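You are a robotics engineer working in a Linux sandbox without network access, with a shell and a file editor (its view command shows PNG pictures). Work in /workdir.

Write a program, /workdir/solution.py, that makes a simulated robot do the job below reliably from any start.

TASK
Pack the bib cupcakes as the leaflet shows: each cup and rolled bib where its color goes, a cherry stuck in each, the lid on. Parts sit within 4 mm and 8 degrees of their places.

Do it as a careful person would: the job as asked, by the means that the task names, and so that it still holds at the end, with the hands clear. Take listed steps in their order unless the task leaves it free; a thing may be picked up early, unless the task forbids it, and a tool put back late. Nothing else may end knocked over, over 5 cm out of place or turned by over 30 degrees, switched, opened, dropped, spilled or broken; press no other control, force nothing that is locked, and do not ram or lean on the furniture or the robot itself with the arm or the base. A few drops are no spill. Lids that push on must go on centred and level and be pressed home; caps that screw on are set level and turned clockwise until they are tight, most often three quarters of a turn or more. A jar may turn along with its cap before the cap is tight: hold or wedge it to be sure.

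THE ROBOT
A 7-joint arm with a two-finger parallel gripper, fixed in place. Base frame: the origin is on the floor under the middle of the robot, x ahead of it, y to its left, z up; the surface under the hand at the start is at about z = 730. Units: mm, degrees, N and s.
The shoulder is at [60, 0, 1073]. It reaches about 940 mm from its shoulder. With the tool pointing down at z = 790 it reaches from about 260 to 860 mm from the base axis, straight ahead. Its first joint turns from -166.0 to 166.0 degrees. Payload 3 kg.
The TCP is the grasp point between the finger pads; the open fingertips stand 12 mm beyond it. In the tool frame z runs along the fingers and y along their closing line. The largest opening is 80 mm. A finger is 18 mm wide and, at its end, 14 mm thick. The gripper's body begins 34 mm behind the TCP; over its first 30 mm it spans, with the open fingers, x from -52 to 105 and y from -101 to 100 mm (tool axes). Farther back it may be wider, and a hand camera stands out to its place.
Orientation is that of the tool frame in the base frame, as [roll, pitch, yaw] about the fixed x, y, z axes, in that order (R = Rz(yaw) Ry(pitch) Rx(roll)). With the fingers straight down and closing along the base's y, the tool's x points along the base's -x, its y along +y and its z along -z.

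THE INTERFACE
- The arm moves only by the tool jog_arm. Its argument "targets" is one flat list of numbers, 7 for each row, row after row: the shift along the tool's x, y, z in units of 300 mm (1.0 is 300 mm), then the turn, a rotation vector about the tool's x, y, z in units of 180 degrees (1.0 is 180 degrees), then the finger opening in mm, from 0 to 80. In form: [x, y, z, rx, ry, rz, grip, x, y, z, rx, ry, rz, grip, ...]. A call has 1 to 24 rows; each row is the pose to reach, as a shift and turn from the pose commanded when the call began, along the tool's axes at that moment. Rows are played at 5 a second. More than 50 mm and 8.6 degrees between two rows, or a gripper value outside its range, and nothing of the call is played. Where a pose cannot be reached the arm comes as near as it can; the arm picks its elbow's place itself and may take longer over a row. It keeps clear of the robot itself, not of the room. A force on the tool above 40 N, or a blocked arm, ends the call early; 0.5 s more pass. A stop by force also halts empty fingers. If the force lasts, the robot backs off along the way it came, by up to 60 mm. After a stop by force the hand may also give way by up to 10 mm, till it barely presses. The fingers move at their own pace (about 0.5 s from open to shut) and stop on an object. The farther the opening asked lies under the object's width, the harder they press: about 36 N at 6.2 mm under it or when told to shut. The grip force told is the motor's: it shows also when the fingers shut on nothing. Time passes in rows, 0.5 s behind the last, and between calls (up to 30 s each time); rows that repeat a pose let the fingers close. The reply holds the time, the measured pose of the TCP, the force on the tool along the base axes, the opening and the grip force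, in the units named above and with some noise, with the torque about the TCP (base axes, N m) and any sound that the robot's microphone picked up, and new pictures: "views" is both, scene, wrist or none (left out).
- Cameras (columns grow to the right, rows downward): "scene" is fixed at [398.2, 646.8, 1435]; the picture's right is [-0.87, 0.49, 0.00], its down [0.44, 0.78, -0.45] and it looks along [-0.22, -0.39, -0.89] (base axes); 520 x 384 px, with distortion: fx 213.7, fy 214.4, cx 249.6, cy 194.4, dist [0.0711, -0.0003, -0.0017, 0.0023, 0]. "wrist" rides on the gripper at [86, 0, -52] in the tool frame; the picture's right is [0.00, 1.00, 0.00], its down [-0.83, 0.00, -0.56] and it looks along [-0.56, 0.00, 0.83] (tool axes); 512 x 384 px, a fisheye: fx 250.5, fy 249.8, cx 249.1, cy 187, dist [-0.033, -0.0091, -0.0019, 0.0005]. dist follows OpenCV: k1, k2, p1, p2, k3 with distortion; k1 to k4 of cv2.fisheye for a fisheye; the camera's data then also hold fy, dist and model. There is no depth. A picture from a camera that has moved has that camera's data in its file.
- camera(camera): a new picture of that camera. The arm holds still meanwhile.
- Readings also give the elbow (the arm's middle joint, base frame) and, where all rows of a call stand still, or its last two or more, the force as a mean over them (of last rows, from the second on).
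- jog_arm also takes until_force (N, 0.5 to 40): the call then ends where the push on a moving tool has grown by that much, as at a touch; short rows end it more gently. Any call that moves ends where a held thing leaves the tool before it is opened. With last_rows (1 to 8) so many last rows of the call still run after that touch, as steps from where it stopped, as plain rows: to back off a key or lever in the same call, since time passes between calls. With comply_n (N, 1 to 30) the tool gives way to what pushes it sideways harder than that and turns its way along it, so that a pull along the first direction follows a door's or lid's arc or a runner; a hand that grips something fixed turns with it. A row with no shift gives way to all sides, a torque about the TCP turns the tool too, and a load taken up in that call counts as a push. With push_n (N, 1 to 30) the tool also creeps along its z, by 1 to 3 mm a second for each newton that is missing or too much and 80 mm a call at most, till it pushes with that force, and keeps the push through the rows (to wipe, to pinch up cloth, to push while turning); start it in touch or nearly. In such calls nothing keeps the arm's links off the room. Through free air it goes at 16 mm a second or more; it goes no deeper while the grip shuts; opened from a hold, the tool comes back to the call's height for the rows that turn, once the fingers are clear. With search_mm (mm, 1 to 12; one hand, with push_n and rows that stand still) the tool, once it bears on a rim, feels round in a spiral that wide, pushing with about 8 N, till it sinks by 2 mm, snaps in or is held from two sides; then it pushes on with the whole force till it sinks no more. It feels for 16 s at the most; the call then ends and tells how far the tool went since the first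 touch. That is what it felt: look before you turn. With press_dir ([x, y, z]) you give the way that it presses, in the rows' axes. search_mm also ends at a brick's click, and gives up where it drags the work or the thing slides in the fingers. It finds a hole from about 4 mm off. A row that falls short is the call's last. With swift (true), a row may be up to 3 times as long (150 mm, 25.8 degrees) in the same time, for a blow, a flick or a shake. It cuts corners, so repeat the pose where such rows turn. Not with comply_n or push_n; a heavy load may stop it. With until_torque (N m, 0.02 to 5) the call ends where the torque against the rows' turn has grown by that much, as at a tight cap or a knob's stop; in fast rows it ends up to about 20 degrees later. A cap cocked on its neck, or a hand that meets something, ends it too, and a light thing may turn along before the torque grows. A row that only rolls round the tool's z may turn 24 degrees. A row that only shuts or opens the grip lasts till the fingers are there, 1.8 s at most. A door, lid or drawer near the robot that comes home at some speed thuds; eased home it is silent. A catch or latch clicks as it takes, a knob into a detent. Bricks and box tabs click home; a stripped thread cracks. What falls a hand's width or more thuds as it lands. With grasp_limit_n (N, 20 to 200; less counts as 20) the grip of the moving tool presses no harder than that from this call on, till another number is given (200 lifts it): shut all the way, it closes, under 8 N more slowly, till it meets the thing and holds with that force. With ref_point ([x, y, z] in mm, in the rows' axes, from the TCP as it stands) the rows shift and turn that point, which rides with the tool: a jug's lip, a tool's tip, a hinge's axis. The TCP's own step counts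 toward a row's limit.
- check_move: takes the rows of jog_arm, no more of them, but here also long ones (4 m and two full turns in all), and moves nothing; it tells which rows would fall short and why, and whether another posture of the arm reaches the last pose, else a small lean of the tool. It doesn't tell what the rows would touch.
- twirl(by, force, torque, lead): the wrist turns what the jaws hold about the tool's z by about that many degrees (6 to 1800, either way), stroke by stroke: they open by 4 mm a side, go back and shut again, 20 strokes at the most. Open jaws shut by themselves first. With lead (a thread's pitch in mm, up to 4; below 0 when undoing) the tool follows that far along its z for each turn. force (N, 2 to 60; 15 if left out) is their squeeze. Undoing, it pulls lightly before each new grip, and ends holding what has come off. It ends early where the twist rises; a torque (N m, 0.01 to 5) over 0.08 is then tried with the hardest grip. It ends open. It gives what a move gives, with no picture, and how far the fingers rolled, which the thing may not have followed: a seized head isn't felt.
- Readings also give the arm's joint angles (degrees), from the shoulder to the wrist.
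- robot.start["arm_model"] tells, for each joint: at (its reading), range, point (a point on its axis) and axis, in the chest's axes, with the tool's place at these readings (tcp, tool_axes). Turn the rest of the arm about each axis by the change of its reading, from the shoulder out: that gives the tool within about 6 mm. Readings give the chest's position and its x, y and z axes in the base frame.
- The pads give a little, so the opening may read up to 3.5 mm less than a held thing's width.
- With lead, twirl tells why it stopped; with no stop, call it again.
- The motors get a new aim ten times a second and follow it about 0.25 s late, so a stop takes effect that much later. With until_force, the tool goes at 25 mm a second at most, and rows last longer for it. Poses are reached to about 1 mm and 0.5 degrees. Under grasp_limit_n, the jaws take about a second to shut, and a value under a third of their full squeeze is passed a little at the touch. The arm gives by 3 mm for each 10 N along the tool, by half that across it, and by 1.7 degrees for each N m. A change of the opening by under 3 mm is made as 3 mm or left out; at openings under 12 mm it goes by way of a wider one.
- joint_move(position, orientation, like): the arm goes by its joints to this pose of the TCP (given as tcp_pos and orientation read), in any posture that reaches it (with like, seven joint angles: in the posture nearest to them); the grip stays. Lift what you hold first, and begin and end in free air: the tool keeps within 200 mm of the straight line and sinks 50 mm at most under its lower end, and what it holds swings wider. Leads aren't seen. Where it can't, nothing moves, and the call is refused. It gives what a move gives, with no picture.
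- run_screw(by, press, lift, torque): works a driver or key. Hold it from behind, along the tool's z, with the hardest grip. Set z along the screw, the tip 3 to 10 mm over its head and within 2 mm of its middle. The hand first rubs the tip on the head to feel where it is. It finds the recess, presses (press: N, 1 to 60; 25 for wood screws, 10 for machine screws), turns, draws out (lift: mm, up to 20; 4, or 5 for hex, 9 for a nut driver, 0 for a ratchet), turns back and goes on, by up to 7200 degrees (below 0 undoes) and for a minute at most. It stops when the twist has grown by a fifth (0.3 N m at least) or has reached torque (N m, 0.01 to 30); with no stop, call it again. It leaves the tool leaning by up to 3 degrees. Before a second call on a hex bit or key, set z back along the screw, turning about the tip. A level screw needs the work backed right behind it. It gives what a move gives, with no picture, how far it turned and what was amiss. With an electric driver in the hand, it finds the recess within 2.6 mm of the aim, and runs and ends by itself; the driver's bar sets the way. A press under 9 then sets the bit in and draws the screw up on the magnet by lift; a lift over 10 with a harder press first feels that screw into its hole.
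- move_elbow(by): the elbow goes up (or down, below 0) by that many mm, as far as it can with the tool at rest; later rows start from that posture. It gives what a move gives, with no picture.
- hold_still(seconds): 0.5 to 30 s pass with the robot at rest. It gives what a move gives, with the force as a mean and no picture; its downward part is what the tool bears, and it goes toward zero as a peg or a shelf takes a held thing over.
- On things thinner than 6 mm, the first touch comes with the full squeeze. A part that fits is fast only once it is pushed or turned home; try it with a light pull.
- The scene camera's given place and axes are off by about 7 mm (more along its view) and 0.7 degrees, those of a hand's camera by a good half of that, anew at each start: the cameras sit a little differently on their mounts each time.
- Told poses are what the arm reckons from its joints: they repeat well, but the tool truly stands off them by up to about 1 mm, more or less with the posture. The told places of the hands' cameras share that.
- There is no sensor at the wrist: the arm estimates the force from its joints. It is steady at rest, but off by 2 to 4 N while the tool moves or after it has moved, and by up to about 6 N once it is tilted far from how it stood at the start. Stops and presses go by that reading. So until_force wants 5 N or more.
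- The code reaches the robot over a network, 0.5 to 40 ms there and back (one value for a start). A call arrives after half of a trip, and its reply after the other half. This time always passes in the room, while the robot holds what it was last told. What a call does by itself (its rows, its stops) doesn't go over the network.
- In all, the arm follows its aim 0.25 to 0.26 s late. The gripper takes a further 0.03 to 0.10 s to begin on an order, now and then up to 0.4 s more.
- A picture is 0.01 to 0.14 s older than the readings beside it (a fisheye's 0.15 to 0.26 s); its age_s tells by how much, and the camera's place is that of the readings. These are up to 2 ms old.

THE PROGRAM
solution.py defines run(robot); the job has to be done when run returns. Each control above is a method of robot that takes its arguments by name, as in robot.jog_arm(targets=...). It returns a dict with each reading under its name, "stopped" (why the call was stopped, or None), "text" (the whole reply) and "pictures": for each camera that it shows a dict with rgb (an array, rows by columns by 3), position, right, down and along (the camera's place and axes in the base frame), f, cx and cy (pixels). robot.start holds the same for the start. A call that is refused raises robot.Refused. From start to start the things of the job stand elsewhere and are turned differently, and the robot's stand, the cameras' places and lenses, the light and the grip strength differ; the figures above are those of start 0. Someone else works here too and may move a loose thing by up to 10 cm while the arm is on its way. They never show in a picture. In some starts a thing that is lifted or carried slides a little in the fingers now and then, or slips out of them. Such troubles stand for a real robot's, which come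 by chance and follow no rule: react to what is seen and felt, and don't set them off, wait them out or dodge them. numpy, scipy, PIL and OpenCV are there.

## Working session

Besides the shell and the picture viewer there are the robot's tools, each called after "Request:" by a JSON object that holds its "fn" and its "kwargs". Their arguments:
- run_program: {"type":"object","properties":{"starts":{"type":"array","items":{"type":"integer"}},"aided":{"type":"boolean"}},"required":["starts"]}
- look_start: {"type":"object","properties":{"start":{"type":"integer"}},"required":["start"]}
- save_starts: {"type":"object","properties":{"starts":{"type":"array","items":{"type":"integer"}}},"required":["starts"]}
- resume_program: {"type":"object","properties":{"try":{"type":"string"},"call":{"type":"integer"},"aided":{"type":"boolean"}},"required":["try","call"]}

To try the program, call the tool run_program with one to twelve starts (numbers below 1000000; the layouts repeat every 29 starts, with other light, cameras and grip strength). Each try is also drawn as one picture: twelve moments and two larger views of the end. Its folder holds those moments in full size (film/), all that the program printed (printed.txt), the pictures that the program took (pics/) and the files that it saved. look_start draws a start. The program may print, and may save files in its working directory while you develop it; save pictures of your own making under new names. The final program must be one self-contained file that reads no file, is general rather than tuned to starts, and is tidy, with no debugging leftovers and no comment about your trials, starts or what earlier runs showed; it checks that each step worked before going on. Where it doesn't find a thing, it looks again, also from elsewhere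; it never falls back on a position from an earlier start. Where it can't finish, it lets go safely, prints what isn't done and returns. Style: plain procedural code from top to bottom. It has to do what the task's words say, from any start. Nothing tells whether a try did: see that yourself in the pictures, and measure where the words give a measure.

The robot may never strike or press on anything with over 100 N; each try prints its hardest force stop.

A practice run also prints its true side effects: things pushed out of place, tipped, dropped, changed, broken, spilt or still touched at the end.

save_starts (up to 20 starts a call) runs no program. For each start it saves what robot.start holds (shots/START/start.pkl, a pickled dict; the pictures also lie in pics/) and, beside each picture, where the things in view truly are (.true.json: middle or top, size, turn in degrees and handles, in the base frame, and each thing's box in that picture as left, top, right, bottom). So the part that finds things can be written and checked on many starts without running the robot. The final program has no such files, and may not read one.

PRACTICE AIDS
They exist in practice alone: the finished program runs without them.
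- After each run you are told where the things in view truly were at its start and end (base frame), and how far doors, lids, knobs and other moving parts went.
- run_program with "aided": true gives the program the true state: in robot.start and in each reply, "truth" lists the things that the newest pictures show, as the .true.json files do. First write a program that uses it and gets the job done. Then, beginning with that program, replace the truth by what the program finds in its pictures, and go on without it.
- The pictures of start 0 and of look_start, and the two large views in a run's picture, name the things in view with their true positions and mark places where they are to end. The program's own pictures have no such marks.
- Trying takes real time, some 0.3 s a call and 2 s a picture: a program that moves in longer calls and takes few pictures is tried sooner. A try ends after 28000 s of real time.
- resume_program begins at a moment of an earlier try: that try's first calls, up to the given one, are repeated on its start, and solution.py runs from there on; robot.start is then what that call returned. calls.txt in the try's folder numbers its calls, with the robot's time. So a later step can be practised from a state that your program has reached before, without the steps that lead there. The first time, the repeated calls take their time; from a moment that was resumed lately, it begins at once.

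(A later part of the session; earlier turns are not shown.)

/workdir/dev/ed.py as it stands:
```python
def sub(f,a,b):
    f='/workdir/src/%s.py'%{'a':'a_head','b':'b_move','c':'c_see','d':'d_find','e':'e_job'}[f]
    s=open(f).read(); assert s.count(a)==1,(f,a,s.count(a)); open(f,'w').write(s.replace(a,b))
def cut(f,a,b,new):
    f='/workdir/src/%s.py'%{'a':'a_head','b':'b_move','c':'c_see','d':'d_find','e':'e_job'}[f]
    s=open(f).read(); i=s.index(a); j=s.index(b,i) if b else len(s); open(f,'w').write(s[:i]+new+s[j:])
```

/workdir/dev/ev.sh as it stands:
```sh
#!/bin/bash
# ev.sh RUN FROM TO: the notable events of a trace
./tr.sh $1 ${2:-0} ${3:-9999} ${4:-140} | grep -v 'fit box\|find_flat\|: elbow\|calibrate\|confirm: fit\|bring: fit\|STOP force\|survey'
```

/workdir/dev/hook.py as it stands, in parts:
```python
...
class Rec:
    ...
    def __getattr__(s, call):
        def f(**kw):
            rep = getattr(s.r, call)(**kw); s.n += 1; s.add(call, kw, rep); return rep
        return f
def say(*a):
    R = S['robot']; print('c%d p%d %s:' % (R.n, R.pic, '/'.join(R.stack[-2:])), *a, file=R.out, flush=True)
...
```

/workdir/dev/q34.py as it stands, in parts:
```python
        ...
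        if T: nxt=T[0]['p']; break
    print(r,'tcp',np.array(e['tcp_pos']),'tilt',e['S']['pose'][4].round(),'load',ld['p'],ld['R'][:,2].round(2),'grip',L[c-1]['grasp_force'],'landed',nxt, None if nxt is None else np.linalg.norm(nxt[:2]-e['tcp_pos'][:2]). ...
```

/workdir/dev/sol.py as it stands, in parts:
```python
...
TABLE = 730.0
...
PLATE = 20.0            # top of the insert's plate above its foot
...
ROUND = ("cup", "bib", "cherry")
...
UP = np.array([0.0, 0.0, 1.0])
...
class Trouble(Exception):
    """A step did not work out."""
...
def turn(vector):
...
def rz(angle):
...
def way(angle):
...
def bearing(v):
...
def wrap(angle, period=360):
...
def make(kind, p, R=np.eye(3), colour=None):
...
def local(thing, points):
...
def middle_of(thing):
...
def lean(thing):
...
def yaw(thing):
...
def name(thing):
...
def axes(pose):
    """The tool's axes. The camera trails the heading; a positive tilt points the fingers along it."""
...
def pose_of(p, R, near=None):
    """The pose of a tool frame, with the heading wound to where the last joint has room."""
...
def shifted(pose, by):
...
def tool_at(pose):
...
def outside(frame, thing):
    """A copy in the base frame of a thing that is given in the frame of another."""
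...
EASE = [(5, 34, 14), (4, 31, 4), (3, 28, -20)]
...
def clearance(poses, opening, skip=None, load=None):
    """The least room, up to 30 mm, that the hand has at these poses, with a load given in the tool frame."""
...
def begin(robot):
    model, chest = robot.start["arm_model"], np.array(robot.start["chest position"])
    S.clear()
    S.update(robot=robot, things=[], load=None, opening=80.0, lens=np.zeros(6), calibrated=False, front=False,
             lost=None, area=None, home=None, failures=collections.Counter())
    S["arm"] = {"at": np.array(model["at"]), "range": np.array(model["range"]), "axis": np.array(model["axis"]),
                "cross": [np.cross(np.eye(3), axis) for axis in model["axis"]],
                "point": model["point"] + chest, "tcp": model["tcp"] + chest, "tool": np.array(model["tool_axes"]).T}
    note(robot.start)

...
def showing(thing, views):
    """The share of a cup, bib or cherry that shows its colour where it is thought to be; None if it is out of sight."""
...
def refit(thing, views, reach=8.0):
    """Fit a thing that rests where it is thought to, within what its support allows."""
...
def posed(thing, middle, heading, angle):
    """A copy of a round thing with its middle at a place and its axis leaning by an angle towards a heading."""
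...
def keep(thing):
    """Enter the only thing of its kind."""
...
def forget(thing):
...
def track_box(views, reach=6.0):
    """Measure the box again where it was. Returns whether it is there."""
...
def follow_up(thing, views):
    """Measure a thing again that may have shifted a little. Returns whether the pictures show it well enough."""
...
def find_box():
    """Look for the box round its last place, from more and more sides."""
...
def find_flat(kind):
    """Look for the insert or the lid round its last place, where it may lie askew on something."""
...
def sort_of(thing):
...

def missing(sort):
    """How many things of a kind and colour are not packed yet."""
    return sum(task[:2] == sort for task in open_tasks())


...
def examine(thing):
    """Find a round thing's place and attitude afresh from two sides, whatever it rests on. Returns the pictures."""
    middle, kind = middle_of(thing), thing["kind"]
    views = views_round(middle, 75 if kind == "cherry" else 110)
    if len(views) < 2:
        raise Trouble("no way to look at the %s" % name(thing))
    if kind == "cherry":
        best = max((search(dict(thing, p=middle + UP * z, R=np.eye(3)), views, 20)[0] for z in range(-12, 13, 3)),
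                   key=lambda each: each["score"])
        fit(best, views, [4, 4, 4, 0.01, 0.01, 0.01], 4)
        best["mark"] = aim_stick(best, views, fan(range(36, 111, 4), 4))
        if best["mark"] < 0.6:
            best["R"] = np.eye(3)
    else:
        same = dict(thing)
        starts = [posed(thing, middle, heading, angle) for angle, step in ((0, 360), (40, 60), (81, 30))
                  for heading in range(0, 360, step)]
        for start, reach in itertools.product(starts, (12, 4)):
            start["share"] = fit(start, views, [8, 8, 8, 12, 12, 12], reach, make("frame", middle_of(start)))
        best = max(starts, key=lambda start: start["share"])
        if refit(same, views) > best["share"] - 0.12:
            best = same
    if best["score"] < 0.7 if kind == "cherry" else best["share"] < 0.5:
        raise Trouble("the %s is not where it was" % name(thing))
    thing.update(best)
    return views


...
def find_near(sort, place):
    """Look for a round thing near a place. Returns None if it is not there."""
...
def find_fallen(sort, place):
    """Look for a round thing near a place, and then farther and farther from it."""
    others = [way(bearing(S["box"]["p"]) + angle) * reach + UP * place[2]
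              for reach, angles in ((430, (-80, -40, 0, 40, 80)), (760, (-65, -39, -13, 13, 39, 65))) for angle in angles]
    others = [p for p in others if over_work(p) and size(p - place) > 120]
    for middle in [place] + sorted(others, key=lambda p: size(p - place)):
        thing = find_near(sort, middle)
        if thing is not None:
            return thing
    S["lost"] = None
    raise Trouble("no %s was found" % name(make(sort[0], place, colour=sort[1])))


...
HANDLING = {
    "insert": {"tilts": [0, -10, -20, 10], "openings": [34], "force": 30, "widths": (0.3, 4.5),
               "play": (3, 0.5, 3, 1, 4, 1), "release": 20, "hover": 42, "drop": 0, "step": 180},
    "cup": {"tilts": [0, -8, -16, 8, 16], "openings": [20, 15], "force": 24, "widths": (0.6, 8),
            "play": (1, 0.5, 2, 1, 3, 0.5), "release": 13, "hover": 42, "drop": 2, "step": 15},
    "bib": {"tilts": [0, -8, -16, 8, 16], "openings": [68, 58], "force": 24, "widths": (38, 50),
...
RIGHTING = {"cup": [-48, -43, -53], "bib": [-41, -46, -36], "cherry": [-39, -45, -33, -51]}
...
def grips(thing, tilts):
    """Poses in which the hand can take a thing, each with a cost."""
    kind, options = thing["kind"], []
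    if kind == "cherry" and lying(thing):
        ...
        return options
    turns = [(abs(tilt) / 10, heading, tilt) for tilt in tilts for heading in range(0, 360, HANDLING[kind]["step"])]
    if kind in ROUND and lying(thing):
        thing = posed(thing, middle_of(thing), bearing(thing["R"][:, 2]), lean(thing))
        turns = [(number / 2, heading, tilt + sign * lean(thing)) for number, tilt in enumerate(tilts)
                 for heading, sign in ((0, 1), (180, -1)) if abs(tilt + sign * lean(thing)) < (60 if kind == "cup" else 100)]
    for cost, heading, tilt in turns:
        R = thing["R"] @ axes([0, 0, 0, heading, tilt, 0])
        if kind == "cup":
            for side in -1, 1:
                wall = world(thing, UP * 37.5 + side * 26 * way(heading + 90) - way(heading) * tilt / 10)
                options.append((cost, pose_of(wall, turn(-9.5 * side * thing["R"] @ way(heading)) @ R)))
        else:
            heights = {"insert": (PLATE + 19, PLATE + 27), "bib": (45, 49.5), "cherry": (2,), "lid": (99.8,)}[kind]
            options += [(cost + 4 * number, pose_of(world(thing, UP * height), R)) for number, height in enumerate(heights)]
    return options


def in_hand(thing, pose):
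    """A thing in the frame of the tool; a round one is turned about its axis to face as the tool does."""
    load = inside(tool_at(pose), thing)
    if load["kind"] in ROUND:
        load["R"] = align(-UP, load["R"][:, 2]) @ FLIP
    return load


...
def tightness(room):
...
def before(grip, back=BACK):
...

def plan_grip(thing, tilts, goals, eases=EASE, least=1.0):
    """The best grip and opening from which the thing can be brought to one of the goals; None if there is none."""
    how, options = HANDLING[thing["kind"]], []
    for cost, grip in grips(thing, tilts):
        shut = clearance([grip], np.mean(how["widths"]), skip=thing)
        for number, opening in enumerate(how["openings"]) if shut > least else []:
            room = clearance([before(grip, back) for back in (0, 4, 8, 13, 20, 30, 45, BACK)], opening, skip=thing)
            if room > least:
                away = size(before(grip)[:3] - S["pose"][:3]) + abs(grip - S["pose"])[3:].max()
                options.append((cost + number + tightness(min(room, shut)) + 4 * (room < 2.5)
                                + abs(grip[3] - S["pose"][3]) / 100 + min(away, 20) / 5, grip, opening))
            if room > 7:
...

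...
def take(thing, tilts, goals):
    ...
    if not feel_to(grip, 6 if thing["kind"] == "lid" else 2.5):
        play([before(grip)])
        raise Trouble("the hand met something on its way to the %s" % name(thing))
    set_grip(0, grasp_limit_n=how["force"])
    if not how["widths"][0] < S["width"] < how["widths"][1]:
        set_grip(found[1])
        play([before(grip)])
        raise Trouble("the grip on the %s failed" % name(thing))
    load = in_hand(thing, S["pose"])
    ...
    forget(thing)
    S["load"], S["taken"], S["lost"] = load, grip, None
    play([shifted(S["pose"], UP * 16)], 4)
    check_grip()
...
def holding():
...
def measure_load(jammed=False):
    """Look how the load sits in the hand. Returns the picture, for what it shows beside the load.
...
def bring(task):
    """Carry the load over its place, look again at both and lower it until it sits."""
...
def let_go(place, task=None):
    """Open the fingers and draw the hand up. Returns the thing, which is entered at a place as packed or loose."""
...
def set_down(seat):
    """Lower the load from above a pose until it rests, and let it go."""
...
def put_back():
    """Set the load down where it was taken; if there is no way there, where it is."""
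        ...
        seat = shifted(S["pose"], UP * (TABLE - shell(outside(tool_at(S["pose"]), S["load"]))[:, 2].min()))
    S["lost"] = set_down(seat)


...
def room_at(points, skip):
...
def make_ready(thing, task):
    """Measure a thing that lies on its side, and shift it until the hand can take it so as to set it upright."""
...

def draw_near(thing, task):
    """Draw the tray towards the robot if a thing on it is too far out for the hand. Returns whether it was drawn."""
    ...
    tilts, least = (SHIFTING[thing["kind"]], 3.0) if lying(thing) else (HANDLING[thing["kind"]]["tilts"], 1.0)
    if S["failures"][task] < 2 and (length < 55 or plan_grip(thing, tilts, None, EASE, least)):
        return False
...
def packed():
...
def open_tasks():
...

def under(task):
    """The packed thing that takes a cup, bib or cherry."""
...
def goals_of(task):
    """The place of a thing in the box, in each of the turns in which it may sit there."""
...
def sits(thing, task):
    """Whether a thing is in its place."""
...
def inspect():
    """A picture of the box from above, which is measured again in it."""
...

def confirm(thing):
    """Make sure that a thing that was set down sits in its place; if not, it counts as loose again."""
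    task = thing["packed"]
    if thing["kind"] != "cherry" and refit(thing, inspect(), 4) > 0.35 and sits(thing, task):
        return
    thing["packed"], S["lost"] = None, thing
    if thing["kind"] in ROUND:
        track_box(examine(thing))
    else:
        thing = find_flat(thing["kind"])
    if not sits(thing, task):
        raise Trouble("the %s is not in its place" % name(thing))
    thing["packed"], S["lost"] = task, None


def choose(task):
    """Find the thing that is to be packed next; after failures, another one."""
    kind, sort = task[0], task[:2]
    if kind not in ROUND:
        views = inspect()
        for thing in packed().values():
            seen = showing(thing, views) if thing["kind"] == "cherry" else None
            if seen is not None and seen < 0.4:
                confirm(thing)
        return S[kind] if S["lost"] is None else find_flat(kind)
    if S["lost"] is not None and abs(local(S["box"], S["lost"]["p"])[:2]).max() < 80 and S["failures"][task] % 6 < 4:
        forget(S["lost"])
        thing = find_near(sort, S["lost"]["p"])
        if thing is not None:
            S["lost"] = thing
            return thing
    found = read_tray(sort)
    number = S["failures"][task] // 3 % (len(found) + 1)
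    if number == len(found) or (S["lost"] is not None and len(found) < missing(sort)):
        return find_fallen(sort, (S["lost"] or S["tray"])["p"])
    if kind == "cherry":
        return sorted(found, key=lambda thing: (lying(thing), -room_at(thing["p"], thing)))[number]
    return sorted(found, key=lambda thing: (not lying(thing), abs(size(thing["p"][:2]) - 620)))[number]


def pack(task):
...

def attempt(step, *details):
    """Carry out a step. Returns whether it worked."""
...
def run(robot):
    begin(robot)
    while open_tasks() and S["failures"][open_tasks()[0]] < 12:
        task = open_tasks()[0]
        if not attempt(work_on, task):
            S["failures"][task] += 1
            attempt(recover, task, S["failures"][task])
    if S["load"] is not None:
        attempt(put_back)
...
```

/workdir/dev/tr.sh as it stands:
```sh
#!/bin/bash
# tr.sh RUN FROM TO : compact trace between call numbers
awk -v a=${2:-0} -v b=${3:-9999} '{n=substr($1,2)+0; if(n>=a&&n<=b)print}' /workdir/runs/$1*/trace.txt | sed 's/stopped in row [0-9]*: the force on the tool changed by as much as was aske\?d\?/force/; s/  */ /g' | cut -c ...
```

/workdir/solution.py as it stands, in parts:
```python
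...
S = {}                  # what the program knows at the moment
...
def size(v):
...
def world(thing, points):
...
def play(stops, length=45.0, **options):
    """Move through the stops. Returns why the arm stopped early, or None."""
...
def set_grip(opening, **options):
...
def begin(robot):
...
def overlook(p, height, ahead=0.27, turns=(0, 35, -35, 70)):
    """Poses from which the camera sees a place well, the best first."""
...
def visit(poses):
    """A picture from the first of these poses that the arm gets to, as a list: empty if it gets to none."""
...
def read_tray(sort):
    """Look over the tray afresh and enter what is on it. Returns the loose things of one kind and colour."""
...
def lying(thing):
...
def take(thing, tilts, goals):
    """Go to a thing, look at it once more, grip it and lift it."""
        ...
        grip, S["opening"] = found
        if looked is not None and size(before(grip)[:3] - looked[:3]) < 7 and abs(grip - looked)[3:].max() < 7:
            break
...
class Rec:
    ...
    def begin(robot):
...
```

```bash
cd /workdir/dev; sed -i "s/L\[c-1\]\['grasp_force'\]/L[c-1].get('grasp_force')/" q34.py; python q34.py; ./ev.sh 029_start177 186 215 170 | head -14; ./ev.sh 034_start225 224 245 170 | head; ./ev.sh 037_start244 190 215 200 | head -12
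```

```text
026_start121 tcp [561.1 337.2 836.4] tilt -39.0 load [-4.5  0.   6.1] [-0.6 -0.  -0.8] grip 28.0 landed [542.4 373.4 743.8] 41.0
029_start177 tcp [445.8 465.3 856.4] tilt 0.0 load [0.7 0.2 1.6] [ 0. -0. -1.] grip None landed None None
033_start215 tcp [554.  271.6 763.4] tilt 0.0 load [-0.1  0.   4.5] [ 0.7  0.7 -0.2] grip 16.9 landed [554.7 272.2 758.5] 1.0
034_start223 tcp [764.3 299.4 857. ] tilt -0.0 load [-0.1  0.   1.5] [ 0. -0. -1.] grip 17.3 landed None None
034_start225 tcp [625.2 534.1 797.8] tilt 0.0 load [-0.2 -0.   2.5] [-0.  0. -1.] grip None landed [528.6 551.2 738.8] 98.0
036_start242 tcp [673.1 331.  834.9] tilt 0.0 load [-0.6  0.   5.1] [-1.   0.  -0.2] grip 19.4 landed [705.6 329.8 743.8] 33.0
036_start243 tcp [ 594.4 -182.7  836.4] tilt -39.0 load [-5.7 -0.   6.5] [-0.6  0.  -0.8] grip 18.2 landed [ 568.2 -148.2  743.8] 43.0
036_start243 tcp [ 567.6 -148.1  836.5] tilt -39.0 load [-5.2 -0.   6.7] [-0.6  0.  -0.8] grip 18.5 landed [ 543.4 -158.1  743.8] 26.0
037_start244 tcp [531.8 498.4 856. ] tilt 0.0 load [ 0.5 -0.1  2.3] [-0. -0. -1.] grip None landed None None
037_start250 tcp [555.2 272.  836.6] tilt -39.0 load [-4.9  0.   6.8] [-0.6  0.  -0.8] grip 18.4 landed [560.5 302.1 743.8] 31.0
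037_start254 tcp [464.4 375.7 842.4] tilt -39.0 load [-5.3  0.6  6. ] [-0.6 -0.  -0.8] grip None landed [630.7 423.6 743.8] 173.0
c189 p46 : took cherry pose [632. 461. 857. 105. 0. 0.] w 16.2 j [ 43. 48. -6. 79. 5. 54. -69.]
c190 p47 : load [0.7 0.2 1.6] [0.0, -0.04, -1.0] w 16.2 err [-0.8 1. 1. ] lean 2.5/3 0.96 0.96 1
c191 p47 bring: STOP stopped in row 8: the held thing left the tool; the commanded pose is [445.8 465.3 856.4] F [ 0.1 -1.2 0.4] w 0.0
c191 p47 bring: TROUBLE the arm stopped: stopped in row 8: the held thing left the tool; the commanded pose is now the measured one
c198 p49 : tray [('cherry', 0.89), ('cherry', 0.91), ('cherry*', 0.43)]
c206 p53 find_fallen: examine cherry [671.2 591.7 790.6] err [81.2 92.7 20.9] lean 0.0/3 {'score': 0.56, 'mark': 0.0}
c206 p53 take: plan None 0.2s
c206 p53 take: TROUBLE no way to take the cherry
c212 p55 : tray [('cherry', 0.89), ('cherry', 0.91), ('cherry*', 0.4)]
c227 p58 take: lifts False
c228 p58 take: STOP stopped in row 5: the held thing left the tool; the commanded pose is [625.2 534.1 797.8] F [ 0.3 0.4 -2.5] w 12.2
c228 p58 take: TROUBLE the cherry has slipped out of the hand
c234 p60 : tray [('cherry', 0.9), ('cherry', 0.91), ('cherry*', 0.42), ('cherry*', 0.48)]
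c236 p61 take/check_near: fit cherry 0.90 at [708.3 453.2 769.5] lean 0
c236 p61 take/check_near: fit tray 0.90 at [590.5 378.2 730. ] lean 0
c242 p63 take: lifts False
c244 p63 : took cherry pose [707. 453. 857. 105. -0. -0.] w 16.0 j [ 34. 62. 1. 53. -1. 65. -69.]
c245 p64 : load [0.5 0.1 3. ] [-0.0, -0.03, -1.0] w 16.0 at [706.6 452.3 854.2] lean 2 0.8 0.8 1
c195 p50 take: lifts False
c197 p50 : took cherry pose [702. 458. 856. 105. 0. -0.] w 16.4 j [ 32. 62. 6. 54. -6. 65. -67.]
c198 p51 : load [ 0.5 -0.1 2.3] [-0.0, -0.01, -1.0] w 16.4 at [701.9 457.8 853.7] lean 0 0.86 0.86 1
c199 p51 bring: STOP stopped in row 8: the held thing left the tool; the commanded pose is [531.8 498.4 856. ] F [-0.1 -0.3 -0.6] w 0.0
c199 p51 bring: TROUBLE the arm stopped: stopped in row 8: the held thing left the tool; the commanded pose is now the measured one
c205 p53 : tray [('cherry', 0.9), ('cherry*', 0.45), ('cherry*', 0.52)]
c209 p55 find_fallen/find_near: spots [531.9 498.4 735. ] [([744.0, 738.0, 741.0], 0.69)]
c209 p55 find_near/examine: TROUBLE no way to look at the cherry
c214 p57 find_fallen/find_near: spots [243.9 354.1 735. ] [([314.0, 484.0, 749.0], 0.61)]
```

```bash
cd /workdir/dev; grep -n 'tray \[(.cherry' ../runs/036_start240/trace.txt | head -2 | cut -c1-150; cat > exp_drop.py <<'E'

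def _run(robot):
    begin(robot)
    found = read_tray(("cherry", "red"))
    spots = [(0, -20), (-40, 20), (40, -60), (0, 0)]
    for thing in [t for t in found if not lying(t)]:
        take(thing, [0], None)
        x, y = spots.pop(0)
        goal = np.r_[world(S["tray"], [x, y, 0])[:2], S["pose"][2:]]
        play([goal], 30)
        old = [tuple(t['centre']) for t in robot.truth if 'cherry' in t['name']]
        set_grip(30); S["load"] = None
        robot.hold_still(seconds=2)
        S["opening"] = 80.0
        visit(overlook(S["tray"]["p"], 300))
        print("dropped at", goal[:3].round(), [(t['centre'], round(float(size((np.array(t['centre']) - goal[:3])[:2])))) for t in robot.truth if 'cherry' in t['name'] and t['tilt'] > 20 and min(size(np.array(t['centre']) - o) for o in old) > 3])
E
c=$(grep 'tray \[(.cherry' ../runs/036_start240/trace.txt | head -1 | sed 's/^c\([0-9]*\).*/\1/'); echo $c; ./mk.sh resume 036_start240 $((c-2)); cat exp_drop.py >> ../solution.py; sed -n "$((c-3)),$((c))p" ../runs/036_start240/calls.txt
```

```text
92:c191 p48 : tray [('cherry', 0.89), ('cherry', 0.91), ('cherry', 0.91), ('cherry*', 0.49)]
103:c218 p57 : tray [('cherry', 0.89), ('cherry', 0.9), ('cherry*', 0.62)]
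191
1919 solution.py
188 420.0 s jog_arm
189 420.4 s camera
190 423.3 s jog_arm
191 423.8 s camera
```

```bash
cd /workdir/dev; ./mk.sh resume 036_start240 188; cat exp_drop.py >> ../solution.py
```

```text
1919 solution.py
```

Request:
{"fn": "resume_program", "kwargs": {"try": "runs/036_start240", "call": 188, "aided": true}}

```text
start 240: the program ran to its end; ended at 509 s after 49 calls; force stops 0; side effects: none; picture: runs/038_start240/film.png
truly, at the start (base frame, mm): cupcake box middle [408.0, 425.0, 748.0], turned -146.0 degrees; card insert middle [136.0, 614.0, 759.0], turned -45.0 degrees; clear lid middle [274.0, 749.0, 783.0], turned -45.0 degrees; baking cup middle [472.0, 235.0, 754.0], turned -45.0 degrees; rolled bib middle [663.0, 310.0, 763.0], turned -45.0 degrees; felt cherry pick middle [661.0, 429.0, 757.0], turned -45.0 degrees; baking cup middle [589.0, 118.0, 754.0], turned -45.0 degrees; rolled bib middle [538.0, 302.0, 763.0], turned 25.0 degrees; felt cherry pick middle [702.0, 388.0, 757.0], turned -45.0 degrees; baking cup middle [597.0, 243.0, 754.0], turned -45.0 degrees; rolled bib middle [530.0, 177.0, 763.0], turned 95.0 degrees; felt cherry pick middle [743.0, 347.0, 757.0], turned -45.0 degrees; baking cup middle [605.0, 368.0, 754.0], turned -45.0 degrees; rolled bib middle [715.0, 231.0, 763.0], turned 0.0 degrees; felt cherry pick middle [671.0, 180.0, 741.0], turned -79.0 degrees
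truly, at the end (base frame, mm): cupcake box middle [408.0, 425.0, 748.0], turned -146.0 degrees; card insert middle [409.0, 425.0, 758.0], turned 34.0 degrees; clear lid middle [274.0, 749.0, 783.0], turned -45.0 degrees; baking cup middle [466.0, 414.0, 753.0], turned -40.0 degrees; rolled bib middle [465.0, 414.0, 765.0], turned -39.0 degrees; felt cherry pick middle [613.0, 146.0, 741.0], turned 3.0 degrees; baking cup middle [421.0, 482.0, 753.0], turned -44.0 degrees; rolled bib middle [398.0, 368.0, 765.0], turned 30.0 degrees; felt cherry pick middle [615.0, 334.0, 741.0], turned 108.0 degrees; baking cup middle [398.0, 369.0, 753.0], turned 18.0 degrees; rolled bib middle [420.0, 481.0, 765.0], turned 100.0 degrees; felt cherry pick middle [722.0, 193.0, 745.0], turned -121.0 degrees; baking cup middle [353.0, 436.0, 753.0], turned -100.0 degrees; rolled bib middle [352.0, 437.0, 765.0], turned 2.0 degrees; felt cherry pick middle [671.0, 180.0, 741.0], turned -79.0 degrees; bib tray middle [626.0, 272.0, 739.0], turned -45.0 degrees
dropped at [612. 258. 856.] [([613.0, 146.0, 741.0], 112)]
dropped at [611. 315. 856.] [([615.0, 334.0, 741.0], 20)]
dropped at [612. 201. 857.] [([722.0, 193.0, 745.0], 111)]
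```

```bash
cd /workdir/dev; cat > p4.py <<'E'
from ed import *
# grips for lying things
cut('e','''    turns = [(abs(tilt) / 10, heading, tilt) for tilt in tilts''','def in_hand(','''    turns = [(abs(tilt) / 10, heading, tilt) for tilt in tilts for heading in range(0, 360, HANDLING[kind]["step"])]
    heights, shorts = {"insert": (PLATE + 19, PLATE + 27), "bib": (45, 49.5), "cherry": (2,), "lid": (99.8,)}.get(kind), (0,)
    if kind in ROUND and lying(thing):
        thing = posed(thing, middle_of(thing), bearing(thing["R"][:, 2]), lean(thing))
        turns = [(number / 2 + abs(spin) / 6, heading + spin, tilt + sign * lean(thing)) for number, tilt in enumerate(tilts)
                 for heading, sign in ((0, 1), (180, -1)) for spin in (0, -11, 11)
                 if abs(tilt + sign * lean(thing)) < (60 if kind == "cup" else 120)]
        heights, shorts = (45, 49.5, 38), (0, 6)
    for cost, heading, tilt in turns:
        R = thing["R"] @ axes([0, 0, 0, heading, tilt, 0])
        if kind == "cup":
            for side in -1, 1:
                wall = world(thing, UP * 37.5 + side * 26 * way(heading + 90) - way(heading) * tilt / 10)
                options.append((cost, pose_of(wall, turn(-9.5 * side * thing["R"] @ way(heading)) @ R)))
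        else:
            options += [(cost + 4 * (number > 0) + short / 8, pose_of(world(thing, UP * height) - short * R[:, 2], R))
                        for number, height in enumerate(heights) for short in shorts]
    return options


''')
sub('e','''def plan_grip(thing, tilts, goals, eases=EASE, least=1.0):''','''def apart(one, two):
    """How unlike two poses are, in mm and degrees together."""
    return size(one[:3] - two[:3]) + abs(one - two)[3:].max()


def plan_grip(thing, tilts, goals, eases=EASE, least=1.0):''')
sub('e','''        shut = clearance([grip], np.mean(how["widths"]), skip=thing)
''','''        shut = clearance([grip], np.mean(how["widths"]), skip=thing)
        cost += abs(grip[3] - S["pose"][3]) / 100 + min(apart(before(grip), S["pose"]), 20) / 5
        cost += sum(max(0, 9 - apart(grip, blocked) / 4) for blocked in S["blocked"])
''')
sub('e','''                away = size(before(grip)[:3] - S["pose"][:3]) + abs(grip - S["pose"])[3:].max()
                options.append((cost + number + tightness(min(room, shut)) + 4 * (room < 2.5)
                                + abs(grip[3] - S["pose"][3]) / 100 + min(away, 20) / 5, grip, opening))''',
'''                options.append((cost + number + tightness(min(room, shut)) + 4 * (room < 2.5), grip, opening))''')
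sub('e','''        play([before(grip)])
        raise Trouble("the hand met something''','''        S["blocked"].append(grip)
        play([before(grip)])
        raise Trouble("the hand met something''')
sub('e','''        set_grip(found[1])
        play([before(grip)])
        raise Trouble("the grip on''','''        S["blocked"].append(grip)
        set_grip(found[1])
        play([before(grip)])
        raise Trouble("the grip on''')
sub('e','''    S["load"], S["taken"], S["lost"] = load, grip, None
''','''    S["load"], S["taken"], S["blocked"] = load, grip, []
''')
sub('e','''    S["lost"] = set_down(seat)
''','''    lose(set_down(seat))
''')
sub('e','''    if S["failures"][task] < 2 and (length''','''    if S["failures"][sort_of(thing)] < 2 and (length''')
sub('e','def draw_near(thing, task):','def draw_near(thing):')
sub('e','draw_near(thing, task)','draw_near(thing)')
cut('e','def confirm(thing):','def attempt(','''def confirm(thing):
    """Make sure that a thing that was set down sits in its place; if not, it counts as loose again."""
    task = thing["packed"]
    if thing["kind"] == "cherry" or refit(thing, inspect(), 4) < 0.35 or not sits(thing, task):
        lose(thing)
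        if thing["kind"] in ROUND:
            track_box(examine(thing))
        else:
            thing = find_flat(thing["kind"])
        if not sits(thing, task):
            raise Trouble("the %s is not in its place" % name(thing))
    enter(thing, task)


def choose(sort):
    """Find the thing that is to be packed next; after failures, another one."""
    kind, lost, failures = sort[0], S["lost"].get(sort), S["failures"][sort]
    if kind not in ROUND:
        views = inspect()
        for thing in packed().values():
            seen = showing(thing, views) if thing["kind"] == "cherry" else None
            if seen is not None and seen < 0.4:
                confirm(thing)
        return S[kind] if lost is None else find_flat(kind)
    if lost is not None and abs(local(S["box"], lost["p"])[:2]).max() < 80 and failures % 6 < 4:
        forget(lost)
        thing = find_near(sort, lost["p"])
        if thing is not None:
            lose(thing)
            return thing
    found = read_tray(sort)
    if not found or failures % 6 == 5 or (lost is not None and len(found) < missing(sort)):
        return find_fallen(sort, S["lost"].pop(sort, S["tray"])["p"])
    if kind == "cherry":
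        found.sort(key=lambda thing: (lying(thing), -room_at(thing["p"], thing)))
    else:
        found.sort(key=lambda thing: (not lying(thing), abs(size(thing["p"][:2]) - 620)))
    thing = found[failures // 2 % len(found)]
    if kind != "cherry" and not lying(thing) and failures and thing["share"] < 0.6:
        examine(thing)
    return thing


def pack(task):
    """One step of the leaflet: take a thing, set it in its place and check it."""
    kind = task[0]
    if S["load"] is None:
        thing = choose(task[:2])
        if sits(thing, task):
            enter(thing, task)
            return
        if kind in ROUND and draw_near(thing):
            raise Trouble("the %s was too far out" % name(thing))
        if kind in ROUND and lying(thing):
            thing = make_ready(thing, task)
        take(thing, RIGHTING[kind] if kind in ROUND and lying(thing) else HANDLING[kind]["tilts"], goals_of(task))
        if kind in ("cherry", "lid"):
            measure_load()
    bring(task)
    if kind == "lid":
        play([shifted(S["pose"], -UP * 6)], 1, until_force=12)
    held = outside(tool_at(S["pose"]), S["load"])
    confirm(let_go(min(goals_of(task), key=lambda goal: abs(wrap(yaw(goal) - yaw(held)))), task))


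def recover(task):
    """After a step that failed: see whether the load is still held, get the hand clear and look round again."""
    kind, failures = task[0], S["failures"][task[:2]]
    if S["load"] is not None:
        set_grip(0)
        if not holding():
            fallen, S["load"] = outside(tool_at(S["pose"]), S["load"]), None
            lose(fallen)
            if kind not in ROUND:
                keep(make(kind, np.r_[middle_of(fallen)[:2], TABLE + 20], rz(yaw(fallen))))
    elif kind not in ROUND and S["front"]:
        lose(S[kind])
    if S["pose"][2] < TABLE + 150:
        play([shifted(S["pose"], UP * (TABLE + 150 - S["pose"][2]))], 20)
    if S["load"] is not None and (failures % 2 == 0 or kind == "lid"):
        put_back()
    if S["load"] is None and kind in ROUND and failures % 2 == 0:
        follow_up(under(task), inspect())
    if S["load"] is None and S["front"] and failures % 3 == 0:
        find_box()
        find_flat("lid")


''')
sub('e','''def under(task):''','''def next_task():
    """Among things of one kind the order is free: one that has failed twice waits for the others."""
    tasks = open_tasks()
    return min((task for task in tasks if task[0] == tasks[0][0]), key=lambda task: S["failures"][task[:2]] // 2)


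def enter(thing, task):
    """Count a thing as packed."""
    thing["packed"], S["failures"][task[:2]] = task, 0
    S["lost"].pop(task[:2], None)


def under(task):''')
sub('e','''    while open_tasks() and S["failures"][open_tasks()[0]] < 12:
        task = open_tasks()[0]
        if not attempt(work_on, task):
            S["failures"][task] += 1
            attempt(recover, task, S["failures"][task])
''','''    task = None
    while open_tasks():
        task = next_task() if S["load"] is None else task
        if S["failures"][task[:2]] >= 12:
            break
        if not attempt(work_on, task):
            S["failures"][task[:2]] += 1
            attempt(recover, task)
''')
sub('d','''    S["lost"] = None
    raise Trouble("no %s was found"''','''    raise Trouble("no %s was found"''')
sub('d','''def missing(sort):''','''def lose(thing):
    """Count a thing as loose, and as one that has to be looked for near its place."""
    thing["packed"], S["lost"][sort_of(thing)] = None, thing


def missing(sort):''')
sub('d','((0, 360), (40, 60), (81, 30))','((0, 360), (40, 60), (81, 30), (112, 45))')
sub('b','lost=None, area=None, home=None,','lost={}, blocked=[], area=None, home=None,')
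E
python p4.py; grep -n '"lost"\]' ../src/*.py; ./mk.sh
```

```text
../src/d_find.py:307:    thing["packed"], S["lost"][sort_of(thing)] = None, thing
../src/e_job.py:468:    S["lost"].pop(task[:2], None)
../src/e_job.py:529:    kind, lost, failures = sort[0], S["lost"].get(sort), S["failures"][sort]
../src/e_job.py:545:        return find_fallen(sort, S["lost"].pop(sort, S["tray"])["p"])
1953 solution.py
```

```bash
cd /workdir/dev; cat > p5.py <<'E'
from ed import *
sub('e','''    if kind not in ROUND:
        views = inspect()
        for thing in packed().values():
            seen = showing(thing, views) if thing["kind"] == "cherry" else None
            if seen is not None and seen < 0.4:
                confirm(thing)
        return S[kind] if lost is None else find_flat(kind)
''','''    if kind not in ROUND:
        thing = S[kind] if lost is None else find_flat(kind)
        if kind == "insert" or size((thing["p"] - S["box"]["p"])[:2]) > 150:
            check_packed()
        return thing
''')
sub('e','''def choose(sort):''','''def check_packed():
    """Make sure that the box is where it was, and the cherries that are packed."""
    views = inspect()
    for thing in packed().values():
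        seen = showing(thing, views) if thing["kind"] == "cherry" else None
        if seen is not None and seen < 0.4:
            confirm(thing)


def choose(sort):''')
sub('e','''            lose(thing)
            return thing
    found''','''            return thing
    found''')
sub('d','''            examine(thing)
            return thing
''','''            examine(thing)
            lose(thing)
            return thing
''')
sub('e','''size(before(grip)[:3] - looked[:3]) < 7 and abs(grip - looked)[3:].max() < 7:''','''apart(before(grip), looked) < 10:''')
E
python p5.py
python - <<'E'
s=open('/workdir/dev/hook.py').read()
s=s.replace('''            rep = getattr(s.r, call)(**kw); s.n += 1;''','''            drop = call == 'jog_arm' and inject(s, kw)
            rep = getattr(s.r, call)(**kw); s.n += 1
            if drop: rep = dict(rep, stopped='test drop')
            pass;''')
s=s.replace('''def say(*a):''','''DROP = {}
PLANNED = {}
def inject(s, kw):
    ld = S.get('load')
    if ld is None or ld['kind'] not in DROP or s.stack not in (['take'], ['bring']): return False
    key = (ld['kind'], ld['colour'], len(open_tasks()))
    if key not in PLANNED:
        rng = np.random.default_rng(int(abs(S['box']['p'][0] * 1000)) + len(open_tasks()))
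        PLANNED[key] = None if rng.random() > DROP[ld['kind']] else rng.uniform(-0.3, 0.95)
    f = PLANNED[key]; T = np.array(kw['targets']).reshape(-1, 7)
    if f is None or np.linalg.norm(T[-1, :3]) * 300 < 55 or (s.stack == ['take'] and f >= 0): return False
    k = len(T) - 2 if f < 0 else min(int(f * len(T)), len(T) - 2)
    T = np.vstack([T, T[-1:], T[-1:]])[:k + 3]; T[k + 1:, 6] = min(80, S['width'] + 16); kw['targets'] = T.ravel().tolist()
    PLANNED[key] = None; say('DROP', name(ld), '%.2f' % f)
    return True
def say(*a):''')
open('/workdir/dev/hook.py','w').write(s)
E
grep -n "pass;" hook.py; ./mk.sh; sed -i "s/^DROP = {}/DROP = {'bib': 1, 'cherry': 0.5}/" ../solution.py
```

```text
30:            pass; s.add(call, kw, rep); return rep
1978 solution.py
```

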